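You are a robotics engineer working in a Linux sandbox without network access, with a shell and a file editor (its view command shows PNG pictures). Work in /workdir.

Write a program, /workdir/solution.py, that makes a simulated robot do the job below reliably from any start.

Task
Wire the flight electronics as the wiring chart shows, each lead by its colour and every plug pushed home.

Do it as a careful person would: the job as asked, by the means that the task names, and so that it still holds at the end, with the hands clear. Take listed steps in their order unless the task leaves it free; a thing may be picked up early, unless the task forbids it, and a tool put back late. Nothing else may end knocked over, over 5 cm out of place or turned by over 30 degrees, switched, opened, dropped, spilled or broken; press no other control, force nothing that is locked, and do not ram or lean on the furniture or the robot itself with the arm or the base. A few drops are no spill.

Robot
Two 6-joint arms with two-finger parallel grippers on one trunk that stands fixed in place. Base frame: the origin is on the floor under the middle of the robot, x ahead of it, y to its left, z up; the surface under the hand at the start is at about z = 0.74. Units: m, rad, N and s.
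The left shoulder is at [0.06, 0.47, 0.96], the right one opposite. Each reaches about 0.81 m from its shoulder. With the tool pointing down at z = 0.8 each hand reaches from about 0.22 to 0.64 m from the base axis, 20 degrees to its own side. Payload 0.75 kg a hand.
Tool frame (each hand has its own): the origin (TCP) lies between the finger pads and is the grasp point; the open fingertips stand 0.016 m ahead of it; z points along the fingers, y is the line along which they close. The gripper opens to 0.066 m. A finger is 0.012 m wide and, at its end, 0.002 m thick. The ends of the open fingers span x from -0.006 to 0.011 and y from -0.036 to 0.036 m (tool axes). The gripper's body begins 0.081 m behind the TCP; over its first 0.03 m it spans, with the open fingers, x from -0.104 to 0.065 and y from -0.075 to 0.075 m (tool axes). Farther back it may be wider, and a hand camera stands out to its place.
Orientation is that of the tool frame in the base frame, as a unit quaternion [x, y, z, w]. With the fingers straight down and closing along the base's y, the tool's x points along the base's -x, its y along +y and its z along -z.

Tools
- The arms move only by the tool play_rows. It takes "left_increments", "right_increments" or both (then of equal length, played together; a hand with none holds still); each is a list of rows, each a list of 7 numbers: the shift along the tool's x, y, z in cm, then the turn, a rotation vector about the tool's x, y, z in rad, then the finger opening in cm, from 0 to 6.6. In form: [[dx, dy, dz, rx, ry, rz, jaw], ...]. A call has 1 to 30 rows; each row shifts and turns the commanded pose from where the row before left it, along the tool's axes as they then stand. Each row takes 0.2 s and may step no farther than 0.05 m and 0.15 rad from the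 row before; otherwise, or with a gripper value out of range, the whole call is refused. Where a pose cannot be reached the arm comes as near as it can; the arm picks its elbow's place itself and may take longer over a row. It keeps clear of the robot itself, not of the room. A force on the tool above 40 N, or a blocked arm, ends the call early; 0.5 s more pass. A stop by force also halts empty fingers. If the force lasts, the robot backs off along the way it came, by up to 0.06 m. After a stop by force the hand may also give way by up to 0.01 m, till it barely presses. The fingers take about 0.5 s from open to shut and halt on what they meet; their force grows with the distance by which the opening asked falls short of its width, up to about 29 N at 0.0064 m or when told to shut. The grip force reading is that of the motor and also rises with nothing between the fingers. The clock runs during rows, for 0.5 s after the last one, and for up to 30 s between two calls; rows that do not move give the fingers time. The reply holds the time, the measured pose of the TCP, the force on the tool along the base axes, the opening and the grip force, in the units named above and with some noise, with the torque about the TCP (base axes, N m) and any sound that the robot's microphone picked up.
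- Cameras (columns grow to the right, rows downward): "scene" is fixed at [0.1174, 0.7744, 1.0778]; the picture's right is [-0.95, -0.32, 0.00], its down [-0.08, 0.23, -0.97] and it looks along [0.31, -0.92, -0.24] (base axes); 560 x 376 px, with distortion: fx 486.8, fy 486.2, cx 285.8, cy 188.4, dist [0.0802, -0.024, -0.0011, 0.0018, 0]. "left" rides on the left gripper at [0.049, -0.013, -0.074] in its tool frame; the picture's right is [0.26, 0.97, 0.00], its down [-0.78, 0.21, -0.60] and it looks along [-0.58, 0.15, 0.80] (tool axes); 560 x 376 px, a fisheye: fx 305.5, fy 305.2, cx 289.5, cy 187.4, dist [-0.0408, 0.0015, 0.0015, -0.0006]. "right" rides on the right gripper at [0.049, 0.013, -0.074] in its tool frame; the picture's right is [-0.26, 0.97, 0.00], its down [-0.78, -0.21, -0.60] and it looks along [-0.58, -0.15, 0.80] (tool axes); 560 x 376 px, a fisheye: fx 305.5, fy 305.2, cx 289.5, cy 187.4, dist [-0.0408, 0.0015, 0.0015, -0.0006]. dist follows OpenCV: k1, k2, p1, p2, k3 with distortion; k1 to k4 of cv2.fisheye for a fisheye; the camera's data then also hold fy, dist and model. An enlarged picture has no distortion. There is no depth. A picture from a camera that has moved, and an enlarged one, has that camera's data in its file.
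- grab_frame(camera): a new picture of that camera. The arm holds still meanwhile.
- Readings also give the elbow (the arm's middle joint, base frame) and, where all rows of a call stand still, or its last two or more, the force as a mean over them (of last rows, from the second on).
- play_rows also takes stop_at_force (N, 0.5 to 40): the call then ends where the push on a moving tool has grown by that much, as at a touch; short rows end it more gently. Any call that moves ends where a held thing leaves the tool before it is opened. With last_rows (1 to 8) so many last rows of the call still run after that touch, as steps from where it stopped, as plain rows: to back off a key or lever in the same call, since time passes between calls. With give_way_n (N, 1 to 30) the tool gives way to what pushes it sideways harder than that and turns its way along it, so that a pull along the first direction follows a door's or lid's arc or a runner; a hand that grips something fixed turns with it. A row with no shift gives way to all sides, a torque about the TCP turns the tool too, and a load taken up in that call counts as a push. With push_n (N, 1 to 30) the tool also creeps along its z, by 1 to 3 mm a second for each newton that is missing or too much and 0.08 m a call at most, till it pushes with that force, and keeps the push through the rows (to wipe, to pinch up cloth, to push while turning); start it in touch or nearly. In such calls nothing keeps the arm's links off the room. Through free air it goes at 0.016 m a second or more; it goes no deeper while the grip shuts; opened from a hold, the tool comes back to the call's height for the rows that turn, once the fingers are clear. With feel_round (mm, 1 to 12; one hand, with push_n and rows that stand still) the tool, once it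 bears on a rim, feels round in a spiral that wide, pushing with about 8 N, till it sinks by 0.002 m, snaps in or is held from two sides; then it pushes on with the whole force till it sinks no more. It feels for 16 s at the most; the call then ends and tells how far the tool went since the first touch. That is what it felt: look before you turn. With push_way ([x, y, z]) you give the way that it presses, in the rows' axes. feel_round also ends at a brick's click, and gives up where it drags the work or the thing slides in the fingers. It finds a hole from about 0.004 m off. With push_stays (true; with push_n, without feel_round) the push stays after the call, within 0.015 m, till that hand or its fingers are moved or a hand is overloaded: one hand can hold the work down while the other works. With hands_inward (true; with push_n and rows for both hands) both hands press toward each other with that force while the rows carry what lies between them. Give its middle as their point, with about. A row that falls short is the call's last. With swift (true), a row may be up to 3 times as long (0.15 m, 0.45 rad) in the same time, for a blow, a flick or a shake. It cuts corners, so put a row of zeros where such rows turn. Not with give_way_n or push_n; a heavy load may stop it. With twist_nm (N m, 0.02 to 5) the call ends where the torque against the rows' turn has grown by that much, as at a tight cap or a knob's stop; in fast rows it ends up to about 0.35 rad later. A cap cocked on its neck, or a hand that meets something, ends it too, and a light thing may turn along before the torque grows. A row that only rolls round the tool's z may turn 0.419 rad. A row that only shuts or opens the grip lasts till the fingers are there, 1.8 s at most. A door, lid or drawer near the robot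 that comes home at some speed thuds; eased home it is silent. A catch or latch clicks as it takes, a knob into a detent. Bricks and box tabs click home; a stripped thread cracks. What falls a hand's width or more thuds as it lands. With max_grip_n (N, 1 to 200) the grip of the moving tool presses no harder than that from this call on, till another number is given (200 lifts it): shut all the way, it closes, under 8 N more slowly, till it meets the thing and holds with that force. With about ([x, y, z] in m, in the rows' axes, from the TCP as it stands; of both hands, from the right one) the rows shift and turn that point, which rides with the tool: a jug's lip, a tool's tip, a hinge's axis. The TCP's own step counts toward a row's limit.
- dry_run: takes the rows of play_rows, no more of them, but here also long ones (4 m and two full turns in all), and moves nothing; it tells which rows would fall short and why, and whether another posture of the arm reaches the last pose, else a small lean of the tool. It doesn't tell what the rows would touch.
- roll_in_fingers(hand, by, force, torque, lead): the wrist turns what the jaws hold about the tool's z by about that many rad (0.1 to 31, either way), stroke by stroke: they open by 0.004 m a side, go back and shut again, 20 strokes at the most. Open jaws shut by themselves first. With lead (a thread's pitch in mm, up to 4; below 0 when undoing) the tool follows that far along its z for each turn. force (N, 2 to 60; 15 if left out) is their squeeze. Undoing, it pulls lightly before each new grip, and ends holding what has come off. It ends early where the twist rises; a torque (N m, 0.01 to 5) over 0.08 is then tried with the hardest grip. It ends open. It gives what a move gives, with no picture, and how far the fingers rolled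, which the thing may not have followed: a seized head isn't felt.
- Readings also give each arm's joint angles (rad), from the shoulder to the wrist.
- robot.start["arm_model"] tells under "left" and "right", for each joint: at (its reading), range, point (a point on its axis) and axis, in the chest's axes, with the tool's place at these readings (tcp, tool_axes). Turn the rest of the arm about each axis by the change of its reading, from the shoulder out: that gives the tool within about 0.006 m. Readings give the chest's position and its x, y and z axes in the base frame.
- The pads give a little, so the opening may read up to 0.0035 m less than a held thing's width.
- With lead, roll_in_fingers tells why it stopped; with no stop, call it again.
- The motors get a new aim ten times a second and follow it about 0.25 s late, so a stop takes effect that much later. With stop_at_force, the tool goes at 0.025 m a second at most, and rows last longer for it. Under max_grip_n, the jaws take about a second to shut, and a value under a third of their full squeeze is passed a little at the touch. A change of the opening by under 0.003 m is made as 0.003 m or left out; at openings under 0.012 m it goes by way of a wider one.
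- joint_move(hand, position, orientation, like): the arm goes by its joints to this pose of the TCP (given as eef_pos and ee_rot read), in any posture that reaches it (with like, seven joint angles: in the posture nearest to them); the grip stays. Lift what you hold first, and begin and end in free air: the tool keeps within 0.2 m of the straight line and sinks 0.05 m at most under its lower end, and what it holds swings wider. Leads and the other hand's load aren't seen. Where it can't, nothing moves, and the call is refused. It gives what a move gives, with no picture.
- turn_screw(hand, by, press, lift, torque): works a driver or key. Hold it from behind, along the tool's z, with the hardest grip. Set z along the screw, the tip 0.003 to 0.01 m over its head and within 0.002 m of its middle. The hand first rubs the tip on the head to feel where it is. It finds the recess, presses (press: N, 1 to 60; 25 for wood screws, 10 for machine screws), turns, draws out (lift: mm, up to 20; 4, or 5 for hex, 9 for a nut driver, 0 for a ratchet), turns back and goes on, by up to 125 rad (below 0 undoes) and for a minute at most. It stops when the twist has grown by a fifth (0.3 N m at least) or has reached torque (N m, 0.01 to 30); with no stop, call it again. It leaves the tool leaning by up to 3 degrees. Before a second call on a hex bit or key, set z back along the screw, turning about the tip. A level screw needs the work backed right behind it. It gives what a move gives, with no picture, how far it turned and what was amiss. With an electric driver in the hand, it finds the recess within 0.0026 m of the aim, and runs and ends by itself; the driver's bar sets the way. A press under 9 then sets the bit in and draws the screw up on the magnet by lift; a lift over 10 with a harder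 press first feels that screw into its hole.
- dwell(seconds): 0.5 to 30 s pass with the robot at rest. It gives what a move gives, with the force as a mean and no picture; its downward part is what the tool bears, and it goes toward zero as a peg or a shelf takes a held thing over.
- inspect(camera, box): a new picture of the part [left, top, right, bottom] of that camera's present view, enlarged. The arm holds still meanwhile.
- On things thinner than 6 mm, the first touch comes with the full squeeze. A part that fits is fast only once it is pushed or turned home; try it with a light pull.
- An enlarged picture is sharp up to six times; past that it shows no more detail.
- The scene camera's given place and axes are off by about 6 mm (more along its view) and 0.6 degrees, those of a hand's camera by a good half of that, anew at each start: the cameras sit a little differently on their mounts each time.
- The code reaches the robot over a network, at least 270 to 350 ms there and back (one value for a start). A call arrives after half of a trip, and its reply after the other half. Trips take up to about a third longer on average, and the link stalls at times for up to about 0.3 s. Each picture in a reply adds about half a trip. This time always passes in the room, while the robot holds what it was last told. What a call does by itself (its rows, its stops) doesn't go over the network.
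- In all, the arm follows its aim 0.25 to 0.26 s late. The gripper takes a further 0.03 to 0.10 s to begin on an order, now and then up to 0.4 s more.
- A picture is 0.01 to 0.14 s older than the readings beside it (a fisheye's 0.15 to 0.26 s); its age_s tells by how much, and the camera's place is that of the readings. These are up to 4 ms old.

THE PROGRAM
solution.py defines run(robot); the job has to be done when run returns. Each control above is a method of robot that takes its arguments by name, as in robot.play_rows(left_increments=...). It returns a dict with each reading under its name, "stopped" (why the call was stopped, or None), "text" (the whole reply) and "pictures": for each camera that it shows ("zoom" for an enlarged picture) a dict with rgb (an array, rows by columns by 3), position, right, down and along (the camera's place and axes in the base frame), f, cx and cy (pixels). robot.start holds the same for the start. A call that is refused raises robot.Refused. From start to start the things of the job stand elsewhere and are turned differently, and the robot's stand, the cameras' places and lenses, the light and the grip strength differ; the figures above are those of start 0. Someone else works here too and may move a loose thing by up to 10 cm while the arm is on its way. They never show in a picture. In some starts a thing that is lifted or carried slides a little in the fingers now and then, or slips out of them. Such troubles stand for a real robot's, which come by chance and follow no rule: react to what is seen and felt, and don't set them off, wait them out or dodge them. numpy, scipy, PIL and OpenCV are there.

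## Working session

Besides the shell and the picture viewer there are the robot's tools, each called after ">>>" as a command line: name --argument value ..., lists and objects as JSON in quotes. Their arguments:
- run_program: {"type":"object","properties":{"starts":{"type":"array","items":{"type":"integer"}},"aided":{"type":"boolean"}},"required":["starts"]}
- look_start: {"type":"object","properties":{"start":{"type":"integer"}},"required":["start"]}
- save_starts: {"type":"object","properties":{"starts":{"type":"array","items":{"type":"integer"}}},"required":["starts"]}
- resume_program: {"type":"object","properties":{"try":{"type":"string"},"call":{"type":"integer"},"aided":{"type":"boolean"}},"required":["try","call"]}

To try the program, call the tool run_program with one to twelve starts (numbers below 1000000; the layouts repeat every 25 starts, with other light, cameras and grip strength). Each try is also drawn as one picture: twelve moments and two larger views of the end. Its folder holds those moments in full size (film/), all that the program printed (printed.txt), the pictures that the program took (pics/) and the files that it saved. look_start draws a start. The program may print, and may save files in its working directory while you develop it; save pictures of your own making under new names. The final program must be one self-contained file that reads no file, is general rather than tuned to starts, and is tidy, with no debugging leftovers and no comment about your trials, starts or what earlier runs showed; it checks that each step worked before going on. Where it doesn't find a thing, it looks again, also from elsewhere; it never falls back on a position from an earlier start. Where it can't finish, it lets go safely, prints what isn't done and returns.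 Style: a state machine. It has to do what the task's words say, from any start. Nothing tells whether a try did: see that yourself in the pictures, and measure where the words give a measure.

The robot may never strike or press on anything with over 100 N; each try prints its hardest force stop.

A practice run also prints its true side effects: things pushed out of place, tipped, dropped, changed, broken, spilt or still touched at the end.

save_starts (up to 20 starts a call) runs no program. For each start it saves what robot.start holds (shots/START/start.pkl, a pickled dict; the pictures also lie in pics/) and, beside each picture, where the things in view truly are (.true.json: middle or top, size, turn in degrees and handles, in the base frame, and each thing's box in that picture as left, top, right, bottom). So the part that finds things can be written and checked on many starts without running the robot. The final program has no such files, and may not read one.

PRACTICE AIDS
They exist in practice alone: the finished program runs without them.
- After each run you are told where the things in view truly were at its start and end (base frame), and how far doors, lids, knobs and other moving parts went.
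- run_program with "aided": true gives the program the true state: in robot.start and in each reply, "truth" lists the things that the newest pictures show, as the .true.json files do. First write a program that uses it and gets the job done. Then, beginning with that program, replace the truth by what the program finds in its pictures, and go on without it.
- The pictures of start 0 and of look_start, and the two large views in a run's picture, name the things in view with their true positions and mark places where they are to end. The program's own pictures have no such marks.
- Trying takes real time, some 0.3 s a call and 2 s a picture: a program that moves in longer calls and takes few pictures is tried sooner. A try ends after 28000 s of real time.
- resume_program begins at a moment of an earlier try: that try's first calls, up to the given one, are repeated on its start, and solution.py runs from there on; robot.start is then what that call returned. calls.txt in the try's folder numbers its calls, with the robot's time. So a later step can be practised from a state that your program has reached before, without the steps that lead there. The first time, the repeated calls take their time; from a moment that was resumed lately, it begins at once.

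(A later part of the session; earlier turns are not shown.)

```bash
cd /workdir && wc -l src/*.py && cat build.sh && cat dev.py
```

```text
  170 src/a_geom.py
   67 src/b_words.py
  193 src/c_bench.py
  220 src/d_plug.py
  120 src/e_arm.py
  165 src/f_hand.py
  139 src/g_plan.py
  407 src/h_job.py
 1481 total
#!/bin/bash
# build.sh -> lib.py + solution.py with dev wrapper;  build.sh final -> clean solution.py
cd /workdir
cat src/a_*.py src/[c-y]_*.py > tmp/body.py
cat src/[a-y]_*.py > lib.py; echo -e "\ndef note(*a): pass" >> lib.py
if [ "$1" == final ]; then cat src/[a-y]_*.py | grep -v '^ *note(' > solution.py
else cat src/[a-y]_*.py dev.py > solution.py; fi
python3 -m py_compile solution.py && rm -rf __pycache__

# ======== development wrapper ========
import pickle, time, io, glob, traceback
np.set_printoptions(suppress=True,precision=1,linewidth=250)
LOG=[]; TRACE=io.StringIO(); REPLAY=None; REC=None; LIMIT=520
def fmt(x):
    if isinstance(x,np.ndarray):
        if x.shape==(4,4): x=np.r_[x[:3,3]*1000,turn_of(x[:3,:3])/DEG]
        elif x.shape==(6,) and np.abs(x[:3]).max()<0.3 and np.abs(x).max()<1: x=x*[1e3,1e3,1e3,57.3,57.3,57.3]
        return '['+' '.join('%.1f'%v for v in x.ravel())+']'
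    return str(x)
def note(*a): print(REC.n if REC else 0,*map(fmt,a),file=TRACE)
class Rec:
    def __init__(s,r):
        s.r=r; s.n=0; s.Refused=r.Refused; s.start=r.start; s.old=[]
        if REPLAY:
            s.start,L=pickle.load(open(glob.glob('/workdir/runs/%s/log.pkl'%REPLAY[0])[0],'rb')); s.old=L[:REPLAY[1]]
        s.last=s.start
    def __getattr__(s,name):
        def f(**k):
            if s.n>=LIMIT: raise RuntimeError('call limit')
            if s.n<len(s.old):
                n0,k0,o,_=s.old[s.n]; assert n0==name,(s.n,n0,name)
                for key in k:
                    if key.endswith('increments') and (np.shape(k[key])!=np.shape(k0.get(key)) or not np.allclose(k[key],k0[key],atol=2e-3)): note('REPLAY DIFFERS')
                k=k0
            else: o=getattr(s.r,name)(**k)
            s.n+=1
            if 'clock' in o:
                s.last=o
                extra=[l for l in o['text'].split('\n') if not l.startswith(('left','right','chest','clock','stops so'))]
                if extra or o['stopped']: note('  TEXT t=%.0f'%o['clock'],o['stopped'] or '',' / '.join(extra)[:260])
            LOG.append((name,k,o,s.last))
            return o
        return f
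    def save(s): pickle.dump((s.start,LOG),open('log.pkl','wb')); open('trace.txt','w').write(TRACE.getvalue())
final_run=run
def run(robot):
    global REC
    REC=Rec(robot)
    try: final_run(REC)
    except Exception: print(traceback.format_exc()[-120:]); note(traceback.format_exc())
    finally: REC.save()
```

```bash
cd /workdir && cat src/a_geom.py src/b_words.py | head -330
```

```text
import cv2
import numpy as np
from scipy.spatial.transform import Rotation

MM = 0.001
DEG = np.pi / 180
EX, EY, EZ = np.eye(3)


# ---------------------------------------------------------------------------------------------
# Geometry. A pose is a 4 x 4 matrix; a step is (shift, turn) in the outer frame's axes.
# ---------------------------------------------------------------------------------------------

def turn(vector):
    return cv2.Rodrigues(np.asarray(vector, float).reshape(3))[0]


def turn_of(matrix):
    return Rotation.from_matrix(matrix).as_rotvec()


def pose(place=(0, 0, 0), axes=None):
    out = np.eye(4)
    out[:3, 3] = place
    if axes is not None:
        out[:3, :3] = axes
    return out


def inverse(frame):
    return pose(-frame[:3, :3].T @ frame[:3, 3], frame[:3, :3].T)


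def apply(frame, points):
    return points @ frame[:3, :3].T + frame[:3, 3]


def stepped(frame, step):
    return pose(frame[:3, 3] + step[:3], turn(step[3:6]) @ frame[:3, :3])


def shifted(frame, shift):
    return pose(frame[:3, 3] + shift, frame[:3, :3])


def step_between(first, second):
    return np.r_[second[:3, 3] - first[:3, 3], turn_of(second[:3, :3] @ first[:3, :3].T)]


def square(matrix):
    return Rotation.from_matrix(np.array(matrix, float)).as_matrix()


def unit(vectors):
    return vectors / (np.linalg.norm(vectors, axis=-1, keepdims=True) + 1e-12)


def heading(direction):
    return np.arctan2(direction[1], direction[0])


def wrapped(angle):
    return (angle + np.pi) % (2 * np.pi) - np.pi


def spread(shift, angle):
    """Covariance of a pose that is good to about this shift and this angle."""
    return np.diag(np.r_[np.broadcast_to(shift, 3), np.broadcast_to(angle, 3)] ** 2)


def sample(image, pixels):
    """Image values at an array of (column, row) places."""
    shape = pixels.shape[:-1]
    grid = pixels.astype(np.float32).reshape(-1, shape[-1], 2)
    return cv2.remap(image, grid, None, cv2.INTER_LINEAR).reshape(shape + image.shape[2:])


def crest(values):
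    """Place (between samples) and height of the highest value in each row."""
    rows = np.arange(len(values))
    at = 1 + np.argmax(values[:, 1:-1], axis=1)
    before, top, after = values[rows, at - 1], values[rows, at], values[rows, at + 1]
    bend = np.minimum(before + after - 2 * top, -1e-9)
    is_crest = (top >= before) & (top >= after)
    return at + np.clip((before - after) / (2 * bend), -1, 1), np.where(is_crest, top, 0)


def edge_matches(grey, seen, cells, normals, size):
    """How well edges at these (row, column) cells, with normals toward the light, fit at each shift."""
    slopes = np.dstack(np.gradient(cv2.GaussianBlur(grey, (0, 0), 1.0))) * seen[..., None]
    slopes /= np.sqrt((slopes ** 2).sum(axis=2, keepdims=True) + 0.12 ** 2)
    model = np.zeros((*size, 2), np.float32)
    np.add.at(model, tuple(np.round(cells).astype(int).T), normals / np.linalg.norm(normals, axis=1).sum())
    return cv2.matchTemplate(slopes.astype(np.float32), model, cv2.TM_CCORR)


def highest(scores):
    return np.array(np.unravel_index(np.argmax(scores), scores.shape))


class Picture:
    """A hand camera's picture, plain or enlarged.

    `read` is the camera's pose as the arm reads it; `camera` is its best known pose at the bench.
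    """

    def __init__(self, data):
        self.rgb = np.asarray(data["rgb"], np.float32)
        self.grey = np.sqrt(self.rgb.mean(axis=2) + 6)
        self.size = np.array(self.grey.shape[::-1])
        self.focal = np.array([data["f"], data.get("fy", data["f"])], float)
        self.centre = np.array([data["cx"], data["cy"]], float)
        self.fisheye = np.array(data["dist"], float) if data.get("model") == "fisheye" else None
        axes = np.array([data["right"], data["down"], data["along"]], float).T
        self.read = pose(data["position"], square(axes))
        self.hidden = np.zeros(self.grey.shape, np.uint8)
        self.camera = self.mat = None

    def project(self, points):
        """Pixels of points given in the camera's frame."""
        if self.fisheye is None:
            flat = points[..., :2] / np.maximum(points[..., 2:], 1e-4)
        else:
            radius = np.hypot(points[..., 0], points[..., 1]) + 1e-12
            angle = np.arctan2(radius, points[..., 2])
            bent = angle * np.polyval(np.r_[self.fisheye[::-1], 1], np.minimum(angle, 1.4) ** 2)
            flat = points[..., :2] * (bent / radius)[..., None]
        return flat * self.focal + self.centre

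    def rays(self, pixels):
        """Unit directions, in the camera's frame, of these pixels."""
        flat = (np.asarray(pixels, float) - self.centre) / self.focal
        if self.fisheye is None:
            return unit(np.concatenate([flat, np.ones(flat.shape[:-1] + (1,))], axis=-1))
        bent = np.linalg.norm(flat, axis=-1, keepdims=True) + 1e-12
        angle = bent
        for _ in range(6):
            angle = bent / np.polyval(np.r_[self.fisheye[::-1], 1], angle ** 2)
        return np.concatenate([flat / bent * np.sin(angle), np.cos(angle)], axis=-1)

    def shows(self, pixels, margin=2):
        inside = np.all((pixels > margin) & (pixels < self.size - 1 - margin), axis=-1)
        if self.fisheye is not None:
            inside &= np.linalg.norm((pixels - self.centre) / self.focal, axis=-1) < 0.98
        return inside

    def hide(self, points, margin=0.0, rank=1):
        """Marks the hull of these points (camera frame) as covered; nearer covers have a higher rank."""
        hull = cv2.convexHull(np.round(self.project(points)).astype(np.int32))
        width = int(2 * margin * self.focal[0] / np.linalg.norm(points.mean(axis=0))) + 1
        cover = cv2.polylines(cv2.fillConvexPoly(np.zeros_like(self.hidden), hull, rank), [hull], True, rank, width)
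        self.hidden = np.maximum(self.hidden, cover)

    def shows_freely(self, pixels, margin=2, rank=0):
        return self.shows(pixels, margin) & (sample(self.hidden, pixels) <= rank)


def fit_pose(residuals, start, prior, covariance, scale, rounds=3):
    """Robust least squares for a pose. Returns it, its covariance and the residuals' weights."""
    frame, information = start, np.linalg.inv(covariance)
    for _ in range(rounds):
        now = residuals(frame)
        slopes = np.stack([(residuals(stepped(frame, s)) - now) / 1e-6 for s in np.eye(6) * 1e-6], 1)
        weights = 1 / (1 + (now / scale) ** 2) ** 2
        normal = slopes.T @ (slopes * weights[:, None]) + information
        pull = slopes.T @ (weights * now) + information @ step_between(prior, frame)
        frame = stepped(frame, -np.linalg.solve(normal, pull))
    return frame, np.linalg.inv(normal), weights


# Outlines of the printed port names, in 0.1 mm about the middle of the word (right, up).
WORDS = {
    "DATA": (
        "-171,52 -171,-41 -127,-41 -115,-39 -104,-32 -94,-20 -89,-2 -89,19 -96,35 -108,46 -125,51 "
        "| -152,39 -135,39 -125,37 -116,33 -109,23 -106,9 -108,-6 -113,-19 -123,-26 -133,-28 "
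        "-151,-28 -153,-26 -153,35 | -43,52 -78,-42 -59,-41 -51,-18 -16,-18 -13,-20 -6,-42 13,-42 "
        "-21,51 | -33,37 -30,34 -19,-1 -20,-4 -43,-4 -46,-2 | 8,50 8,39 36,38 39,37 39,-40 40,-42 "
        "55,-42 56,-40 57,36 59,38 88,38 88,50 86,51 9,51 | 118,51 85,-42 102,-42 110,-21 112,-18 "
        "145,-18 149,-19 156,-42 173,-42 140,50 138,51 | 128,36 131,33 144,-3 141,-5 117,-4 "
        "115,-2 "),
    "RANGE": (
        "-170,36 -170,-31 -168,-32 -156,-32 -156,-8 -154,-7 -141,-7 -138,-8 -124,-32 -109,-32 "
        "-110,-28 -126,-4 -115,2 -111,12 -111,18 -115,29 -123,34 -133,36 | -153,25 -133,24 "
        "-126,20 -126,11 -133,5 -154,5 -156,7 -156,23 | -104,-32 -89,-32 -84,-15 -60,-15 -57,-17 "
        "-52,-32 -39,-33 -39,-30 -61,35 -64,36 -79,36 | -71,24 -62,-2 -63,-4 -79,-4 -79,-2 | "
        "-27,36 -29,34 -29,-32 -18,-32 -16,-31 -16,13 -15,16 11,-31 14,-32 29,-32 29,36 18,36 "
        "16,34 16,-15 -11,34 -14,36 | 45,27 39,15 38,-4 42,-18 49,-27 62,-33 75,-34 91,-31 "
        "104,-23 105,1 103,4 77,4 75,2 75,-8 89,-8 91,-10 90,-17 81,-21 71,-22 63,-20 57,-15 "
        "53,-5 53,12 59,21 66,25 76,25 84,23 90,16 93,16 103,19 102,24 96,31 84,36 70,37 56,34 | "
        "117,36 117,-31 119,-32 171,-32 172,-23 169,-21 133,-21 131,-19 132,-7 133,-5 164,-5 "
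        "167,-3 167,5 165,7 133,7 132,11 132,24 168,24 170,26 171,35 166,36 "),
    "GPS": (
        "-129,32 -136,14 -137,-9 -131,-27 -120,-38 -103,-45 -83,-46 -61,-41 -46,-32 -47,2 -48,4 "
        "-87,4 -87,-11 -66,-11 -64,-13 -64,-23 -66,-26 -82,-31 -95,-31 -105,-27 -112,-20 -117,-7 "
        "-117,13 -112,23 -107,29 -98,33 -85,34 -74,30 -66,20 -63,20 -48,25 -54,35 -61,41 -76,49 "
        "-98,50 -117,43 | -29,47 -28,-45 -9,-45 -10,-12 24,-11 35,-6 41,0 46,10 46,27 41,38 30,46 "
        "15,48 -27,48 | -10,31 -8,33 13,33 21,31 27,24 26,11 21,5 15,3 -10,3 | 62,36 59,27 59,16 "
        "63,7 75,-1 109,-8 116,-16 116,-24 110,-30 93,-32 80,-29 73,-18 56,-21 56,-25 61,-34 "
        "70,-42 86,-46 107,-46 124,-41 132,-33 135,-24 135,-11 130,-2 119,6 85,14 79,19 77,25 "
        "80,32 91,35 107,33 114,23 131,25 132,28 126,39 116,47 100,49 82,48 69,43 "),
    "POWER": (
        "-171,34 -171,-30 -157,-30 -157,-10 -157,-8 -133,-8 -123,-1 -119,8 -118,18 -120,25 "
        "-127,31 -138,34 | -157,24 -137,24 -132,18 -132,7 -139,2 -157,2 -157,5 | -103,28 -110,18 "
        "-112,5 -111,-9 -105,-21 -96,-28 -84,-31 -69,-30 -56,-24 -49,-13 -47,0 -49,15 -55,26 "
        "-64,33 -77,36 -91,34 | -89,23 -82,25 -73,25 -66,20 -63,13 -61,5 -62,-8 -66,-16 -74,-21 "
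        "-87,-21 -96,-12 -98,-3 -98,9 -95,18 | -43,34 -26,-30 -10,-30 2,19 13,-30 29,-30 45,34 "
        "32,34 22,-12 20,-14 10,33 7,34 -7,34 -17,-17 -29,34 | 51,34 51,-30 103,-30 103,-22 "
        "102,-20 66,-20 64,-18 64,-3 97,-3 98,-2 98,5 97,7 64,7 64,24 100,24 102,27 101,34 | "
        "114,34 114,-30 127,-30 127,-6 142,-6 157,-30 171,-30 170,-27 156,-4 165,2 169,10 169,20 "
        "166,27 159,32 151,34 | 129,24 150,24 156,19 156,10 149,4 127,4 127,23 "),
    "LINK": (
        "-152,48 -152,-46 -81,-46 -82,-31 -83,-30 -133,-30 -133,47 -134,48 | -68,46 -68,-45 "
        "-66,-46 -49,-46 -48,-45 -49,47 -51,48 -67,48 | -31,48 -31,-46 -15,-46 -13,-45 -14,25 "
        "26,-46 49,-46 49,48 34,48 32,46 32,-23 -8,48 | 69,48 68,-46 88,-46 88,-12 100,-3 133,-46 "
        "155,-46 154,-44 113,8 154,48 131,48 88,5 88,48 "),
    "5 V": (
        "-92,46 -94,-6 -77,-6 -69,2 -59,2 -51,-6 -49,-18 -52,-28 -61,-32 -73,-31 -79,-21 -97,-22 "
        "-94,-31 -88,-40 -77,-45 -63,-47 -48,-44 -37,-36 -32,-26 -30,-13 -32,0 -39,10 -50,16 "
        "-63,17 -76,12 -75,33 -73,34 -36,34 -36,46 -37,47 -91,47 | 12,47 12,45 45,-45 65,-45 "
        "99,47 80,47 78,46 55,-28 31,47 "),
    "12 V": (
        "-130,32 -130,17 -109,30 -108,29 -108,-33 -131,-33 -131,-47 -69,-47 -69,-33 -90,-33 "
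        "-89,45 -91,46 -107,46 | -56,34 -59,24 -58,22 -41,21 -37,31 -28,34 -17,31 -15,19 -21,8 "
        "-44,-12 -55,-23 -60,-33 -60,-47 3,-47 4,-45 4,-34 3,-32 -39,-32 -34,-25 -9,-4 -1,6 3,17 "
        "3,27 0,35 -5,41 -17,47 -34,47 -46,43 | 49,46 49,44 81,-45 82,-47 101,-47 136,46 117,46 "
        "115,45 91,-29 69,45 67,46 "),
    "VIDEO": (
        "-177,40 -149,-37 -148,-39 -131,-39 -104,40 -120,40 -140,-24 -160,40 | -94,39 -94,-37 "
        "-93,-39 -80,-39 -78,-38 -78,38 -79,40 -92,40 | -63,40 -63,-38 -24,-38 -8,-32 2,-22 6,-7 "
        "6,13 0,26 -9,34 -23,39 | -47,26 -45,28 -26,27 -17,23 -12,15 -9,5 -10,-7 -15,-18 -22,-24 "
        "-29,-26 -45,-26 -47,-25 | 20,40 21,-38 84,-38 84,-27 82,-26 38,-26 36,-24 37,-6 38,-4 "
        "78,-4 78,6 77,8 36,8 36,28 82,28 82,40 | 105,33 97,22 93,6 95,-14 102,-28 113,-36 "
        "128,-40 145,-38 160,-30 169,-17 172,0 170,17 163,30 151,38 136,42 119,40 | 121,27 130,29 "
        "141,28 149,23 154,14 156,4 154,-10 150,-20 141,-26 130,-27 123,-26 116,-21 111,-13 "
        "109,-1 110,11 114,20 "),
}
```

```bash
cd /workdir && cat src/c_bench.py src/d_plug.py
```

```text
# ---------------------------------------------------------------------------------------------
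# The row of units. Bench frame: x into the units' fronts, y to the left, z up from the mat.
# ---------------------------------------------------------------------------------------------

SOCKET_HEIGHT = 32 * MM
LABEL_HEIGHT = 51 * MM
SOCKET_PROUD = 0.5 * MM
UNIT_HEIGHT = 60 * MM

# Mouth of each kind of socket: width and height in mm, and whether it is round.
MOUTHS = {"jack": (4.4, 4.4, True), "barrel": (6.5, 6.5, True), "flat": (13.4, 5.6, False),
          "square": (13.1, 9.1, False), "video": (15.2, 5.6, False)}

# Each unit: the colour of its case, and whether its print is lighter than the case.
UNITS = {"RANGE FINDER": ((200, 200, 195), False), "POSITIONING UNIT": ((190, 135, 25), False),
         "FLIGHT COMPUTER": ((40, 44, 55), True), "POWER MODULE": ((150, 35, 40), True),
         "VIDEO RADIO": ((65, 100, 85), True), "SURVEY CAMERA": ((115, 118, 130), True)}


def outlines(word):
    """The closed outlines of a word in m, each with the ink on its left."""
    return [np.array([point.split(",") for point in part.split()], float) * 0.1 * MM
            for part in WORDS[word].split("|")]


def along_outline(corners, spacing, closed=True):
    """Points along an outline, clear of sharp corners, and the normals to its left."""
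    sides = np.diff(np.vstack([corners, corners[:1]]) if closed else corners, axis=0)
    points, normals = [], []
    for corner, side in zip(corners, sides):
        length = np.linalg.norm(side)
        count = max(1, int(length / spacing))
        for share in (np.arange(count) + 0.5) / count:
            points.append(corner + share * side)
            normals.append(np.array([-side[1], side[0]]) / length)
    return np.array(points), np.array(normals)


class Port:
    """A labelled socket. Its edges are points on the front, with normals toward the light side."""

    def __init__(self, owner, word, kind, y):
        self.owner, self.word, self.kind = owner, word, kind
        self.name = f"{owner} {word}"
        self.place = np.array([0, y * MM, SOCKET_HEIGHT])
        width, height, is_round = MOUTHS[kind]
        if is_round:
            angles = np.arange(20) * np.pi / 10
            mouth = np.c_[np.cos(angles), np.sin(angles)]
        else:
            mouth = np.array([[-1, -1], [1, -1], [1, 1], [-1, 1]])
        rim, inward = along_outline(mouth * [width, height] * MM / 2, 0.7 * MM)
        letters = [along_outline(part, 0.9 * MM) for part in outlines(word)]
        ink = np.vstack([part[0] for part in letters])
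        toward_ink = np.vstack([part[1] for part in letters])
        flat = np.vstack([rim + [0, SOCKET_HEIGHT], ink + [0, LABEL_HEIGHT]])
        normals = np.vstack([-inward, toward_ink if UNITS[owner][1] else -toward_ink])
        self.points = np.c_[np.zeros(len(flat)), y * MM - flat[:, 0], flat[:, 1]]
        self.normals = np.c_[np.zeros(len(flat)), -normals[:, 0], normals[:, 1]]
        self.on_socket = np.arange(len(flat)) < len(rim)
        self.points[self.on_socket, 0] = -SOCKET_PROUD


PORTS = {port.name: port for port in (
    Port("RANGE FINDER", "DATA", "jack", 237.16),
    Port("POSITIONING UNIT", "DATA", "flat", 146.73),
    Port("FLIGHT COMPUTER", "RANGE", "jack", 63.43),
    Port("FLIGHT COMPUTER", "GPS", "flat", 21.14),
    Port("FLIGHT COMPUTER", "POWER", "barrel", -21.14),
    Port("FLIGHT COMPUTER", "LINK", "square", -63.43),
    Port("POWER MODULE", "5 V", "barrel", -138.0),
    Port("POWER MODULE", "12 V", "barrel", -182.16),
    Port("VIDEO RADIO", "POWER", "barrel", -257.73),
    Port("VIDEO RADIO", "LINK", "square", -301.02),
    Port("VIDEO RADIO", "VIDEO", "video", -344.34),
    Port("SURVEY CAMERA", "VIDEO", "video", -431.9))}


class Fix:
    """Where a picture was taken from, in the bench frame.

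    `support` counts the labels that match, in parts; `quality` is the share of the edges in sight that match.
    """

    def __init__(self, camera, covariance, support=0.0, quality=0.0):
        self.camera, self.covariance, self.support, self.quality = camera, covariance, support, quality
        self.is_sound = support > 0.25 and quality > 0.55 or support > 0.15 and quality > 0.85


def ports_in_view(picture, camera, margin=0.0):
    seen = []
    for port in PORTS.values():
        corners = port.place + [[0, a, b] for a in (-0.012 - margin, 0, 0.012 + margin)
                                for b in (-margin, 0.02 + margin)]
        local = apply(inverse(camera), corners)
        facing = -camera[0, 3] / np.linalg.norm(local.mean(axis=0))
        detail = picture.focal[0] * MM / np.linalg.norm(local.mean(axis=0))
        if picture.shows(picture.project(local)).any() and facing > 0.3 and detail * facing > 0.55:
            seen.append(port)
    return seen


def port_scores(picture, camera, port, reach, cell):
    """How well the port's edges match at each shift in the plane of the fronts."""
    margin = int(round(reach / cell))
    columns, rows = int(0.040 / cell), int(0.033 / cell)
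    left, top = port.place[1] + 0.020, LABEL_HEIGHT + 0.007
    y, z = np.meshgrid(left - (np.arange(columns + 2 * margin) - margin) * cell,
                       top - (np.arange(rows + 2 * margin) - margin) * cell)
    pixels = picture.project(apply(inverse(camera), np.stack([0 * y, y, z], axis=-1)))
    cells = (np.array([top, left]) - port.points[:, [2, 1]]) / cell
    normals = -port.normals[:, [2, 1]] * np.where(port.on_socket, 2.0, 1.0)[:, None]
    return edge_matches(sample(picture.grey, pixels), picture.shows_freely(pixels, 6), cells, normals, (rows, columns))


def roughly_placed(picture, camera, covariance, reach, slack):
    """Corrects a camera pose by the shift at which the ports in view match best."""
    ports = ports_in_view(picture, camera, reach / 2)
    if not ports:
        return camera, 0.0
    cell = 0.4 * MM if reach < 0.015 else 0.6 * MM
    maps = [port_scores(picture, camera, port, reach, cell) for port in ports]
    give = int(round(slack / cell))
    window = np.ones((2 * give + 1, 2 * give + 1), np.uint8)
    total = sum(np.maximum(cv2.dilate(scores, window), 0) ** 2 for scores in maps)
    row, column = highest(total)
    near = np.zeros(total.shape, bool)
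    near[max(row - give, 0):row + give + 1, max(column - give, 0):column + give + 1] = True
    best = [np.max(scores[near]) for scores in maps]
    points, pixels = [], []
    for port, scores, score in zip(ports, maps, best):
        if score >= max(0.09, 0.55 * max(best)):
            down, right = (highest(np.where(near, scores, -1)) - total.shape[0] // 2) * cell
            points.append(port.place + [0, 0, 0.012])
            pixels.append(picture.project(apply(inverse(camera), points[-1] - [0, right, down])))
    if not points:
        return camera, 0.0
    points, pixels = np.array(points), np.array(pixels)
    sigma = 0.4 * MM * picture.focal[0] / np.linalg.norm(points - camera[:3, 3], axis=1)[:, None]

    def residuals(frame):
        return ((picture.project(apply(inverse(frame), points)) - pixels) / sigma).ravel()

    placed = fit_pose(residuals, camera, camera, covariance, 1e3)[0]
    return fit_pose(residuals, placed, camera, covariance, 4.0)[0], float(np.sqrt(total.max()))


def finely_placed(picture, camera, prior, covariance):
    """Fits the camera pose to the edges of the labels and sockets."""
    fix = Fix(prior, covariance)
    for reach in np.array([1.3, 1.0, 0.7, 0.5]) * MM:
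        ports = ports_in_view(picture, camera)
        if not ports:
            return fix
        points = np.vstack([port.points for port in ports])
        normals = np.vstack([port.normals for port in ports])
        view = inverse(camera)
        middle = picture.project(apply(view, points))
        ahead = picture.project(apply(view, points + MM * np.cross(EX, normals))) - middle
        across = unit(ahead[:, ::-1] * [1, -1])
        gain = ((picture.project(apply(view, points + MM * normals)) - middle) * across).sum(axis=1)
        across, gain = across * np.sign(gain)[:, None], np.abs(gain)
        stride = np.maximum(gain * reach / MM, 1.5) / 4
        lines = middle[:, None] + (stride[:, None] * np.arange(-6, 7))[..., None] * across[:, None]
        profiles = sample(picture.grey, lines)
        at, height = crest(profiles[:, 2:] - profiles[:, :-2])
        in_sight = picture.shows_freely(lines).all(axis=1)
        found = in_sight & (height / stride * np.sqrt(gain) > 0.45)
        if found.sum() < 15:
            return fix
        edges = middle + ((at - 5) * stride)[:, None] * across
        sigma = 2 * np.hypot(0.45, 0.1 * gain)

        def residuals(frame):
            offsets = picture.project(apply(inverse(frame), points[found])) - edges[found]
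            return (offsets * across[found]).sum(axis=1) / sigma[found]

        camera, fitted, _ = fit_pose(residuals, camera, prior, covariance, 2.5 * reach / MM, 2)
    found[found] = np.abs(residuals(camera)) < 0.8
    hits = np.split(found, np.cumsum([len(port.points) for port in ports])[:-1])
    return Fix(camera, fitted, sum(hit.mean() for hit in hits), found.sum() / in_sight.sum())


def locate(picture, prior, covariance, reach=0.008):
    """The camera's pose in the bench frame, from a picture and a guess good to about `reach`."""
    camera, score = roughly_placed(picture, prior, covariance, reach, reach / 4)
    if score == 0:
        return Fix(prior, covariance)
    if reach > 0.005:
        camera = roughly_placed(picture, camera, covariance, 0.004, 0.0025)[0]
    return finely_placed(picture, camera, prior, covariance)


# ---------------------------------------------------------------------------------------------
# Plugs. Plug frame: origin in the middle of the shoulder, x along the nose, z up as it lies.
# ---------------------------------------------------------------------------------------------

CORD_RADIUS = 2.0 * MM


class Shape:
    """A kind of plug, in mm: a round or flat body with a boot behind it and a nose in front."""

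    def __init__(self, kind, length, width, height, nose, rounding):
        self.length, self.width, self.height, self.nose = np.array([length, width, height, nose]) * MM
        self.back = -(self.length + 12 * MM)
        mouth_width, mouth_height, self.is_round = MOUTHS[kind]
        self.tip = np.array([[x, y * mouth_width * MM / 2, z * mouth_height * MM / 2]
                             for x in (0, self.nose) for y in (-1, 1) for z in (-1, 1)])
        self.body = self.rounded_body(rounding * MM)
        self.boot = np.vstack([self.ring(-self.length, 4.05 * MM), self.ring(self.back, 2.6 * MM)])
        self.cord = np.vstack([self.ring(self.back, 1.15 * CORD_RADIUS),
                               self.ring(self.back - 8 * MM, 1.5 * CORD_RADIUS)])

    @staticmethod
    def ring(x, radius):
        angles = np.arange(32) * np.pi / 16
        return np.c_[np.full(32, x), radius * np.cos(angles), radius * np.sin(angles)]

    def rounded_body(self, rounding):
        arc = np.linspace(0, np.pi / 2, 4)
        if self.is_round:
            return np.vstack([self.ring(-self.length / 2 + end * (self.length / 2 - rounding * (1 - np.sin(a))),
                                        self.width / 2 - rounding * (1 - np.cos(a)))
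                              for end in (-1, 1) for a in arc])
        octant = np.array([[np.cos(a) * np.cos(b), np.cos(a) * np.sin(b), np.sin(a)] for a in arc for b in arc])
        core = np.array([self.length, self.width, self.height]) / 2 - rounding
        signs = np.array([[a, b, c] for a in (-1, 1) for b in (-1, 1) for c in (-1, 1)])
        return (signs[:, None] * (core + rounding * octant)).reshape(-1, 3) - [self.length / 2, 0, 0]


SHAPES = {"jack": Shape("jack", 28.4, 11.2, 11.2, 12, 0.5), "barrel": Shape("barrel", 28.2, 12.2, 12.2, 8, 0.6),
          "flat": Shape("flat", 28.4, 17.3, 10.2, 8, 1.4), "square": Shape("square", 28.0, 17.2, 13.2, 11, 1.5),
          "video": Shape("video", 28.2, 19.4, 10.5, 8, 1.4)}

# Each lead: its kind of plug, and its hue and least saturation against the mat.
LEADS = {"green": ("jack", -135, 32, 0.35), "blue": ("flat", 130, 35, 0.22),
         "red": ("barrel", -9, 19, 0.45), "orange": ("barrel", -45, 18, 0.45),
         "yellow": ("square", -80, 18, 0.45), "white": ("video", None, None, None)}


def shape_of(colour):
    return SHAPES[LEADS[colour][0]]


def ramp(values, middle, width):
    return np.clip((values - middle) / width + 0.5, 0, 1)


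def chroma_of(rgb):
    logs = np.log(rgb + 8)
    return np.stack([logs[..., 0] - logs[..., 1], logs[..., 2] - logs[..., 1]], axis=-1), logs.mean(axis=-1)


def mat_tint(picture):
    """The mat's chroma in a plain picture from above, whose upper middle it fills."""
    width, height = picture.size
    return np.median(chroma_of(picture.rgb[:height // 4, width // 4:3 * width // 4].reshape(-1, 3))[0], axis=0)


def mat_colour(picture, tint):
    """The mat's chroma and its brightness in this picture."""
    chroma, level = chroma_of(cv2.blur(picture.rgb, (5, 5))[:picture.size[1] // 2:4, ::4].reshape(-1, 3))
    alike = (np.linalg.norm(chroma - tint, axis=1) < 0.08) & (level > 4.0)
    return tint, np.percentile(level[alike], 70) if alike.sum() > 50 else 4.9


def likeness(rgb, colour, mat):
    """How much these pixels look like a lead of that colour, from 0 to 1."""
    chroma, level = chroma_of(rgb)
    chroma = chroma - mat[0]
    _, hue, leeway, least = LEADS[colour]
    saturation = np.linalg.norm(chroma, axis=-1)
    if hue is None:
        paler = 1.5 * (chroma[..., 0] - chroma[..., 1]) + 0.7 * (level - mat[1])
        return ramp(paler, 0.26, 0.25) * ramp(-saturation, -0.36, 0.12)
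    off_hue = np.abs(wrapped(np.arctan2(chroma[..., 1], chroma[..., 0]) - hue * DEG)) / DEG
    return ramp(saturation, least, 0.8 * least) * ramp(-off_hue, -leeway, 10)


def plug_template(shape, yaw, cell):
    """Weights round a lying plug's middle: positive on its body, boot and cord, negative beside them."""
    steps = np.arange(-round(0.046 / cell), round(0.046 / cell) + 1) * cell
    x, y = np.meshgrid(steps, steps, indexing="ij")
    along = x * np.cos(yaw) + y * np.sin(yaw) - shape.length / 2
    aside = np.abs(y * np.cos(yaw) - x * np.sin(yaw))
    half = shape.width / 2
    body = (along < 0) & (along > -shape.length)
    tail = (along <= -shape.length) & (along > shape.back - 0.012)
    zones = [(0.45, body & (aside < half) & (aside > 0.003)), (0.35, body & (aside <= 0.003)),
             (0.2, tail & (aside < 0.0025)),
             (-0.5, (along < 0) & (along > shape.back) & (aside > half + 0.004) & (aside < half + 0.008)),
             (-0.25, tail & (along < -shape.length - 0.004) & (aside > 0.006) & (aside < 0.011)),
             (-0.3, (along > 0.005) & (along < 0.025) & (aside < half))]
    return sum(weight * zone / zone.sum() for weight, zone in zones).astype(np.float32)


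def spot_plugs(picture, colour, middle, span, cell=1.2 * MM):
    """Plugs of that colour that lie on the mat within `span` of a place, as (score, pose), best first."""
    shape = shape_of(colour)
    count = round((span + 0.046) / cell)
    steps = np.arange(-count, count + 1) * cell
    x, y = np.meshgrid(middle[0] + steps[middle[0] + steps < 0.035], middle[1] + steps, indexing="ij")
    pixels = picture.project(apply(inverse(picture.camera), np.stack([x, y, 0 * x + shape.height / 2], axis=-1)))
    on_mat = x + (x - picture.camera[0, 3]) * shape.height / 2 / picture.camera[2, 3] < -0.003
    alike = likeness(sample(picture.rgb, pixels), colour, picture.mat) * on_mat * picture.shows_freely(pixels)
    yaws = np.arange(36) * 10 * DEG
    templates = [plug_template(shape, yaw, cell) for yaw in yaws]
    border, found = len(templates[0]) // 2, []
    while len(found) < 2 and min(alike.shape) > 2 * border and alike.sum() * cell ** 2 > 1e-4:
        scores = np.array([cv2.matchTemplate(alike.astype(np.float32), template, cv2.TM_CCORR)
                           for template in templates])
        if scores.max() < 0.6:
            break
        k, row, column = highest(scores)
        centre = [x[row + border, 0], y[0, column + border], shape.height / 2]
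        plug = pose(centre, turn(yaws[k] * EZ)) @ pose(shape.length / 2 * EX)
        found.append((float(scores.max()), plug))
        along, aside, _ = np.moveaxis(apply(inverse(plug), np.stack([x, y, 0 * x], axis=-1)), -1, 0)
        alike[(along < 0.008) & (along > shape.back) & (np.abs(aside) < shape.width / 2 + 0.003)] = 0
    return found


def silhouette(picture, shape, plug, count=150):
    """Points of the outline of a plug's body and boot, its pose given in the camera's frame.

    Each point lies between two corners of the model. Returns their numbers, its share of the way
    between them and the outward normals in the picture.
    """
    corners = np.vstack([shape.body, shape.boot, shape.cord])
    pixels = picture.project(apply(plug, corners))
    starts = np.cumsum([0, len(shape.body), len(shape.boot), len(shape.cord)])
    hulls = [first + cv2.convexHull(pixels[first:last].astype(np.float32), returnPoints=False)[:, 0]
             for first, last in zip(starts, starts[1:])]
    lengths = [np.linalg.norm(pixels[np.roll(hull, -1)] - pixels[hull], axis=1) for hull in hulls]
    spacing = max((lengths[0].sum() + lengths[1].sum()) / count, 1.5)
    found = []
    for part in (0, 1):
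        hull, ends = hulls[part], np.cumsum(lengths[part])
        marks = np.arange(spacing / 2, ends[-1], spacing)
        side = np.searchsorted(ends, marks)
        first, second = hull[side], np.roll(hull, -1)[side]
        share = 1 - (ends[side] - marks) / lengths[part][side]
        run = pixels[second] - pixels[first]
        places = pixels[first] + share[:, None] * run
        normals = unit(run[:, ::-1] * [1, -1])
        normals *= np.sign(((places - pixels[hull].mean(axis=0)) * normals).sum(axis=1))[:, None]
        others = [pixels[other].astype(np.float32) for k, other in enumerate(hulls) if k != part]
        free = [all(cv2.pointPolygonTest(other, tuple(map(float, place)), True) < -0.4 * spacing for other in others)
                for place in places]
        found.append((first[free], second[free], share[free], normals[free]))
    return [np.concatenate(column) for column in zip(*found)]


def on_model(shape, first, second, share):
    corners = np.vstack([shape.body, shape.boot])
    return corners[first] + share[:, None] * (corners[second] - corners[first])


def colour_edges(picture, colour, middle, normals, reach, is_close=False):
    """Along each normal, where that colour ends; and whether it clearly does.

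    Once the guess is close, a change of shade counts too where the background has the same colour.
    """
    stride = max(reach / 6, 0.6)
    lines = middle[:, None] + (stride * np.arange(-11, 12))[:, None] * normals[:, None]
    rgb = sample(picture.rgb, lines)
    alike = likeness(rgb, colour, picture.mat)
    sums = np.cumsum(np.c_[np.zeros(len(rgb)), alike], axis=1)
    at = np.arange(5, 18)
    steps = ((sums[:, at - 1] - sums[:, at - 5]) - (sums[:, at + 6] - sums[:, at + 2])) / 4
    change = np.linalg.norm(np.sqrt(rgb[:, at + 1] + 6) - np.sqrt(rgb[:, at - 1] + 6), axis=-1)
    steps[is_close & (alike.min(axis=1) > 0.5) & (change.max(axis=1) > 0.35 + 2 * np.median(change, axis=1))] = 1
    clear = steps.max(axis=1, keepdims=True)
    best = np.argmax(change * (steps > 0.7 * clear) * (0.5 + steps), axis=1)
    near = np.abs(np.arange(13) - best[:, None]) <= 1
    place, height = crest(np.where(near, change, 0))
    found = picture.shows(lines).all(axis=1) & (clear[:, 0] > 0.4) & (height > 0)
    return middle + ((place - 6) * stride)[:, None] * normals, found


def fit_plug(picture, colour, camera, prior, covariance, reach, rank=0):
    """Fits a plug's pose to its outline, from a guess good to about `reach`. Both poses are in one frame.

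    Returns the pose and the share of the outline in sight that matches.
    """
    shape, view, plug = shape_of(colour), inverse(camera), prior
    for reach in np.geomspace(reach, 0.45 * MM, 2 + int(2.2 * np.log(reach / (0.45 * MM)))):
        first, second, share, normals = silhouette(picture, shape, view @ plug)
        points = on_model(shape, first, second, share)
        gain = picture.focal[0] / np.linalg.norm(apply(view @ plug, points).mean(axis=0))
        middle = picture.project(apply(view @ plug, points))
        in_sight = picture.shows_freely(middle[None], 8, rank)[0]
        edges, found = colour_edges(picture, colour, middle, normals, reach * gain, reach < MM)
        found &= in_sight
        if found.sum() < 12:
            return prior, 0.0
        sigma = 1.5 * np.hypot(0.5, 0.1 * MM * gain)

        def residuals(frame):
            offsets = picture.project(apply(view @ frame, points[found])) - edges[found]
            return (offsets * normals[found]).sum(axis=1) / sigma

        plug = fit_pose(residuals, plug, prior, covariance, max(1.5, 0.6 * reach * gain / sigma), 2)[0]
    return plug, float((np.abs(residuals(plug)) < 1.35).sum() / max(in_sight.sum(), 0.6 * len(points)))


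def hide_plug(picture, shape, plug, margin):
    """Marks a plug, its pose given in the camera's frame, as covering what is behind it."""
    for part in (shape.tip, shape.body, shape.boot, shape.cord):
        picture.hide(apply(plug, part), margin)
```

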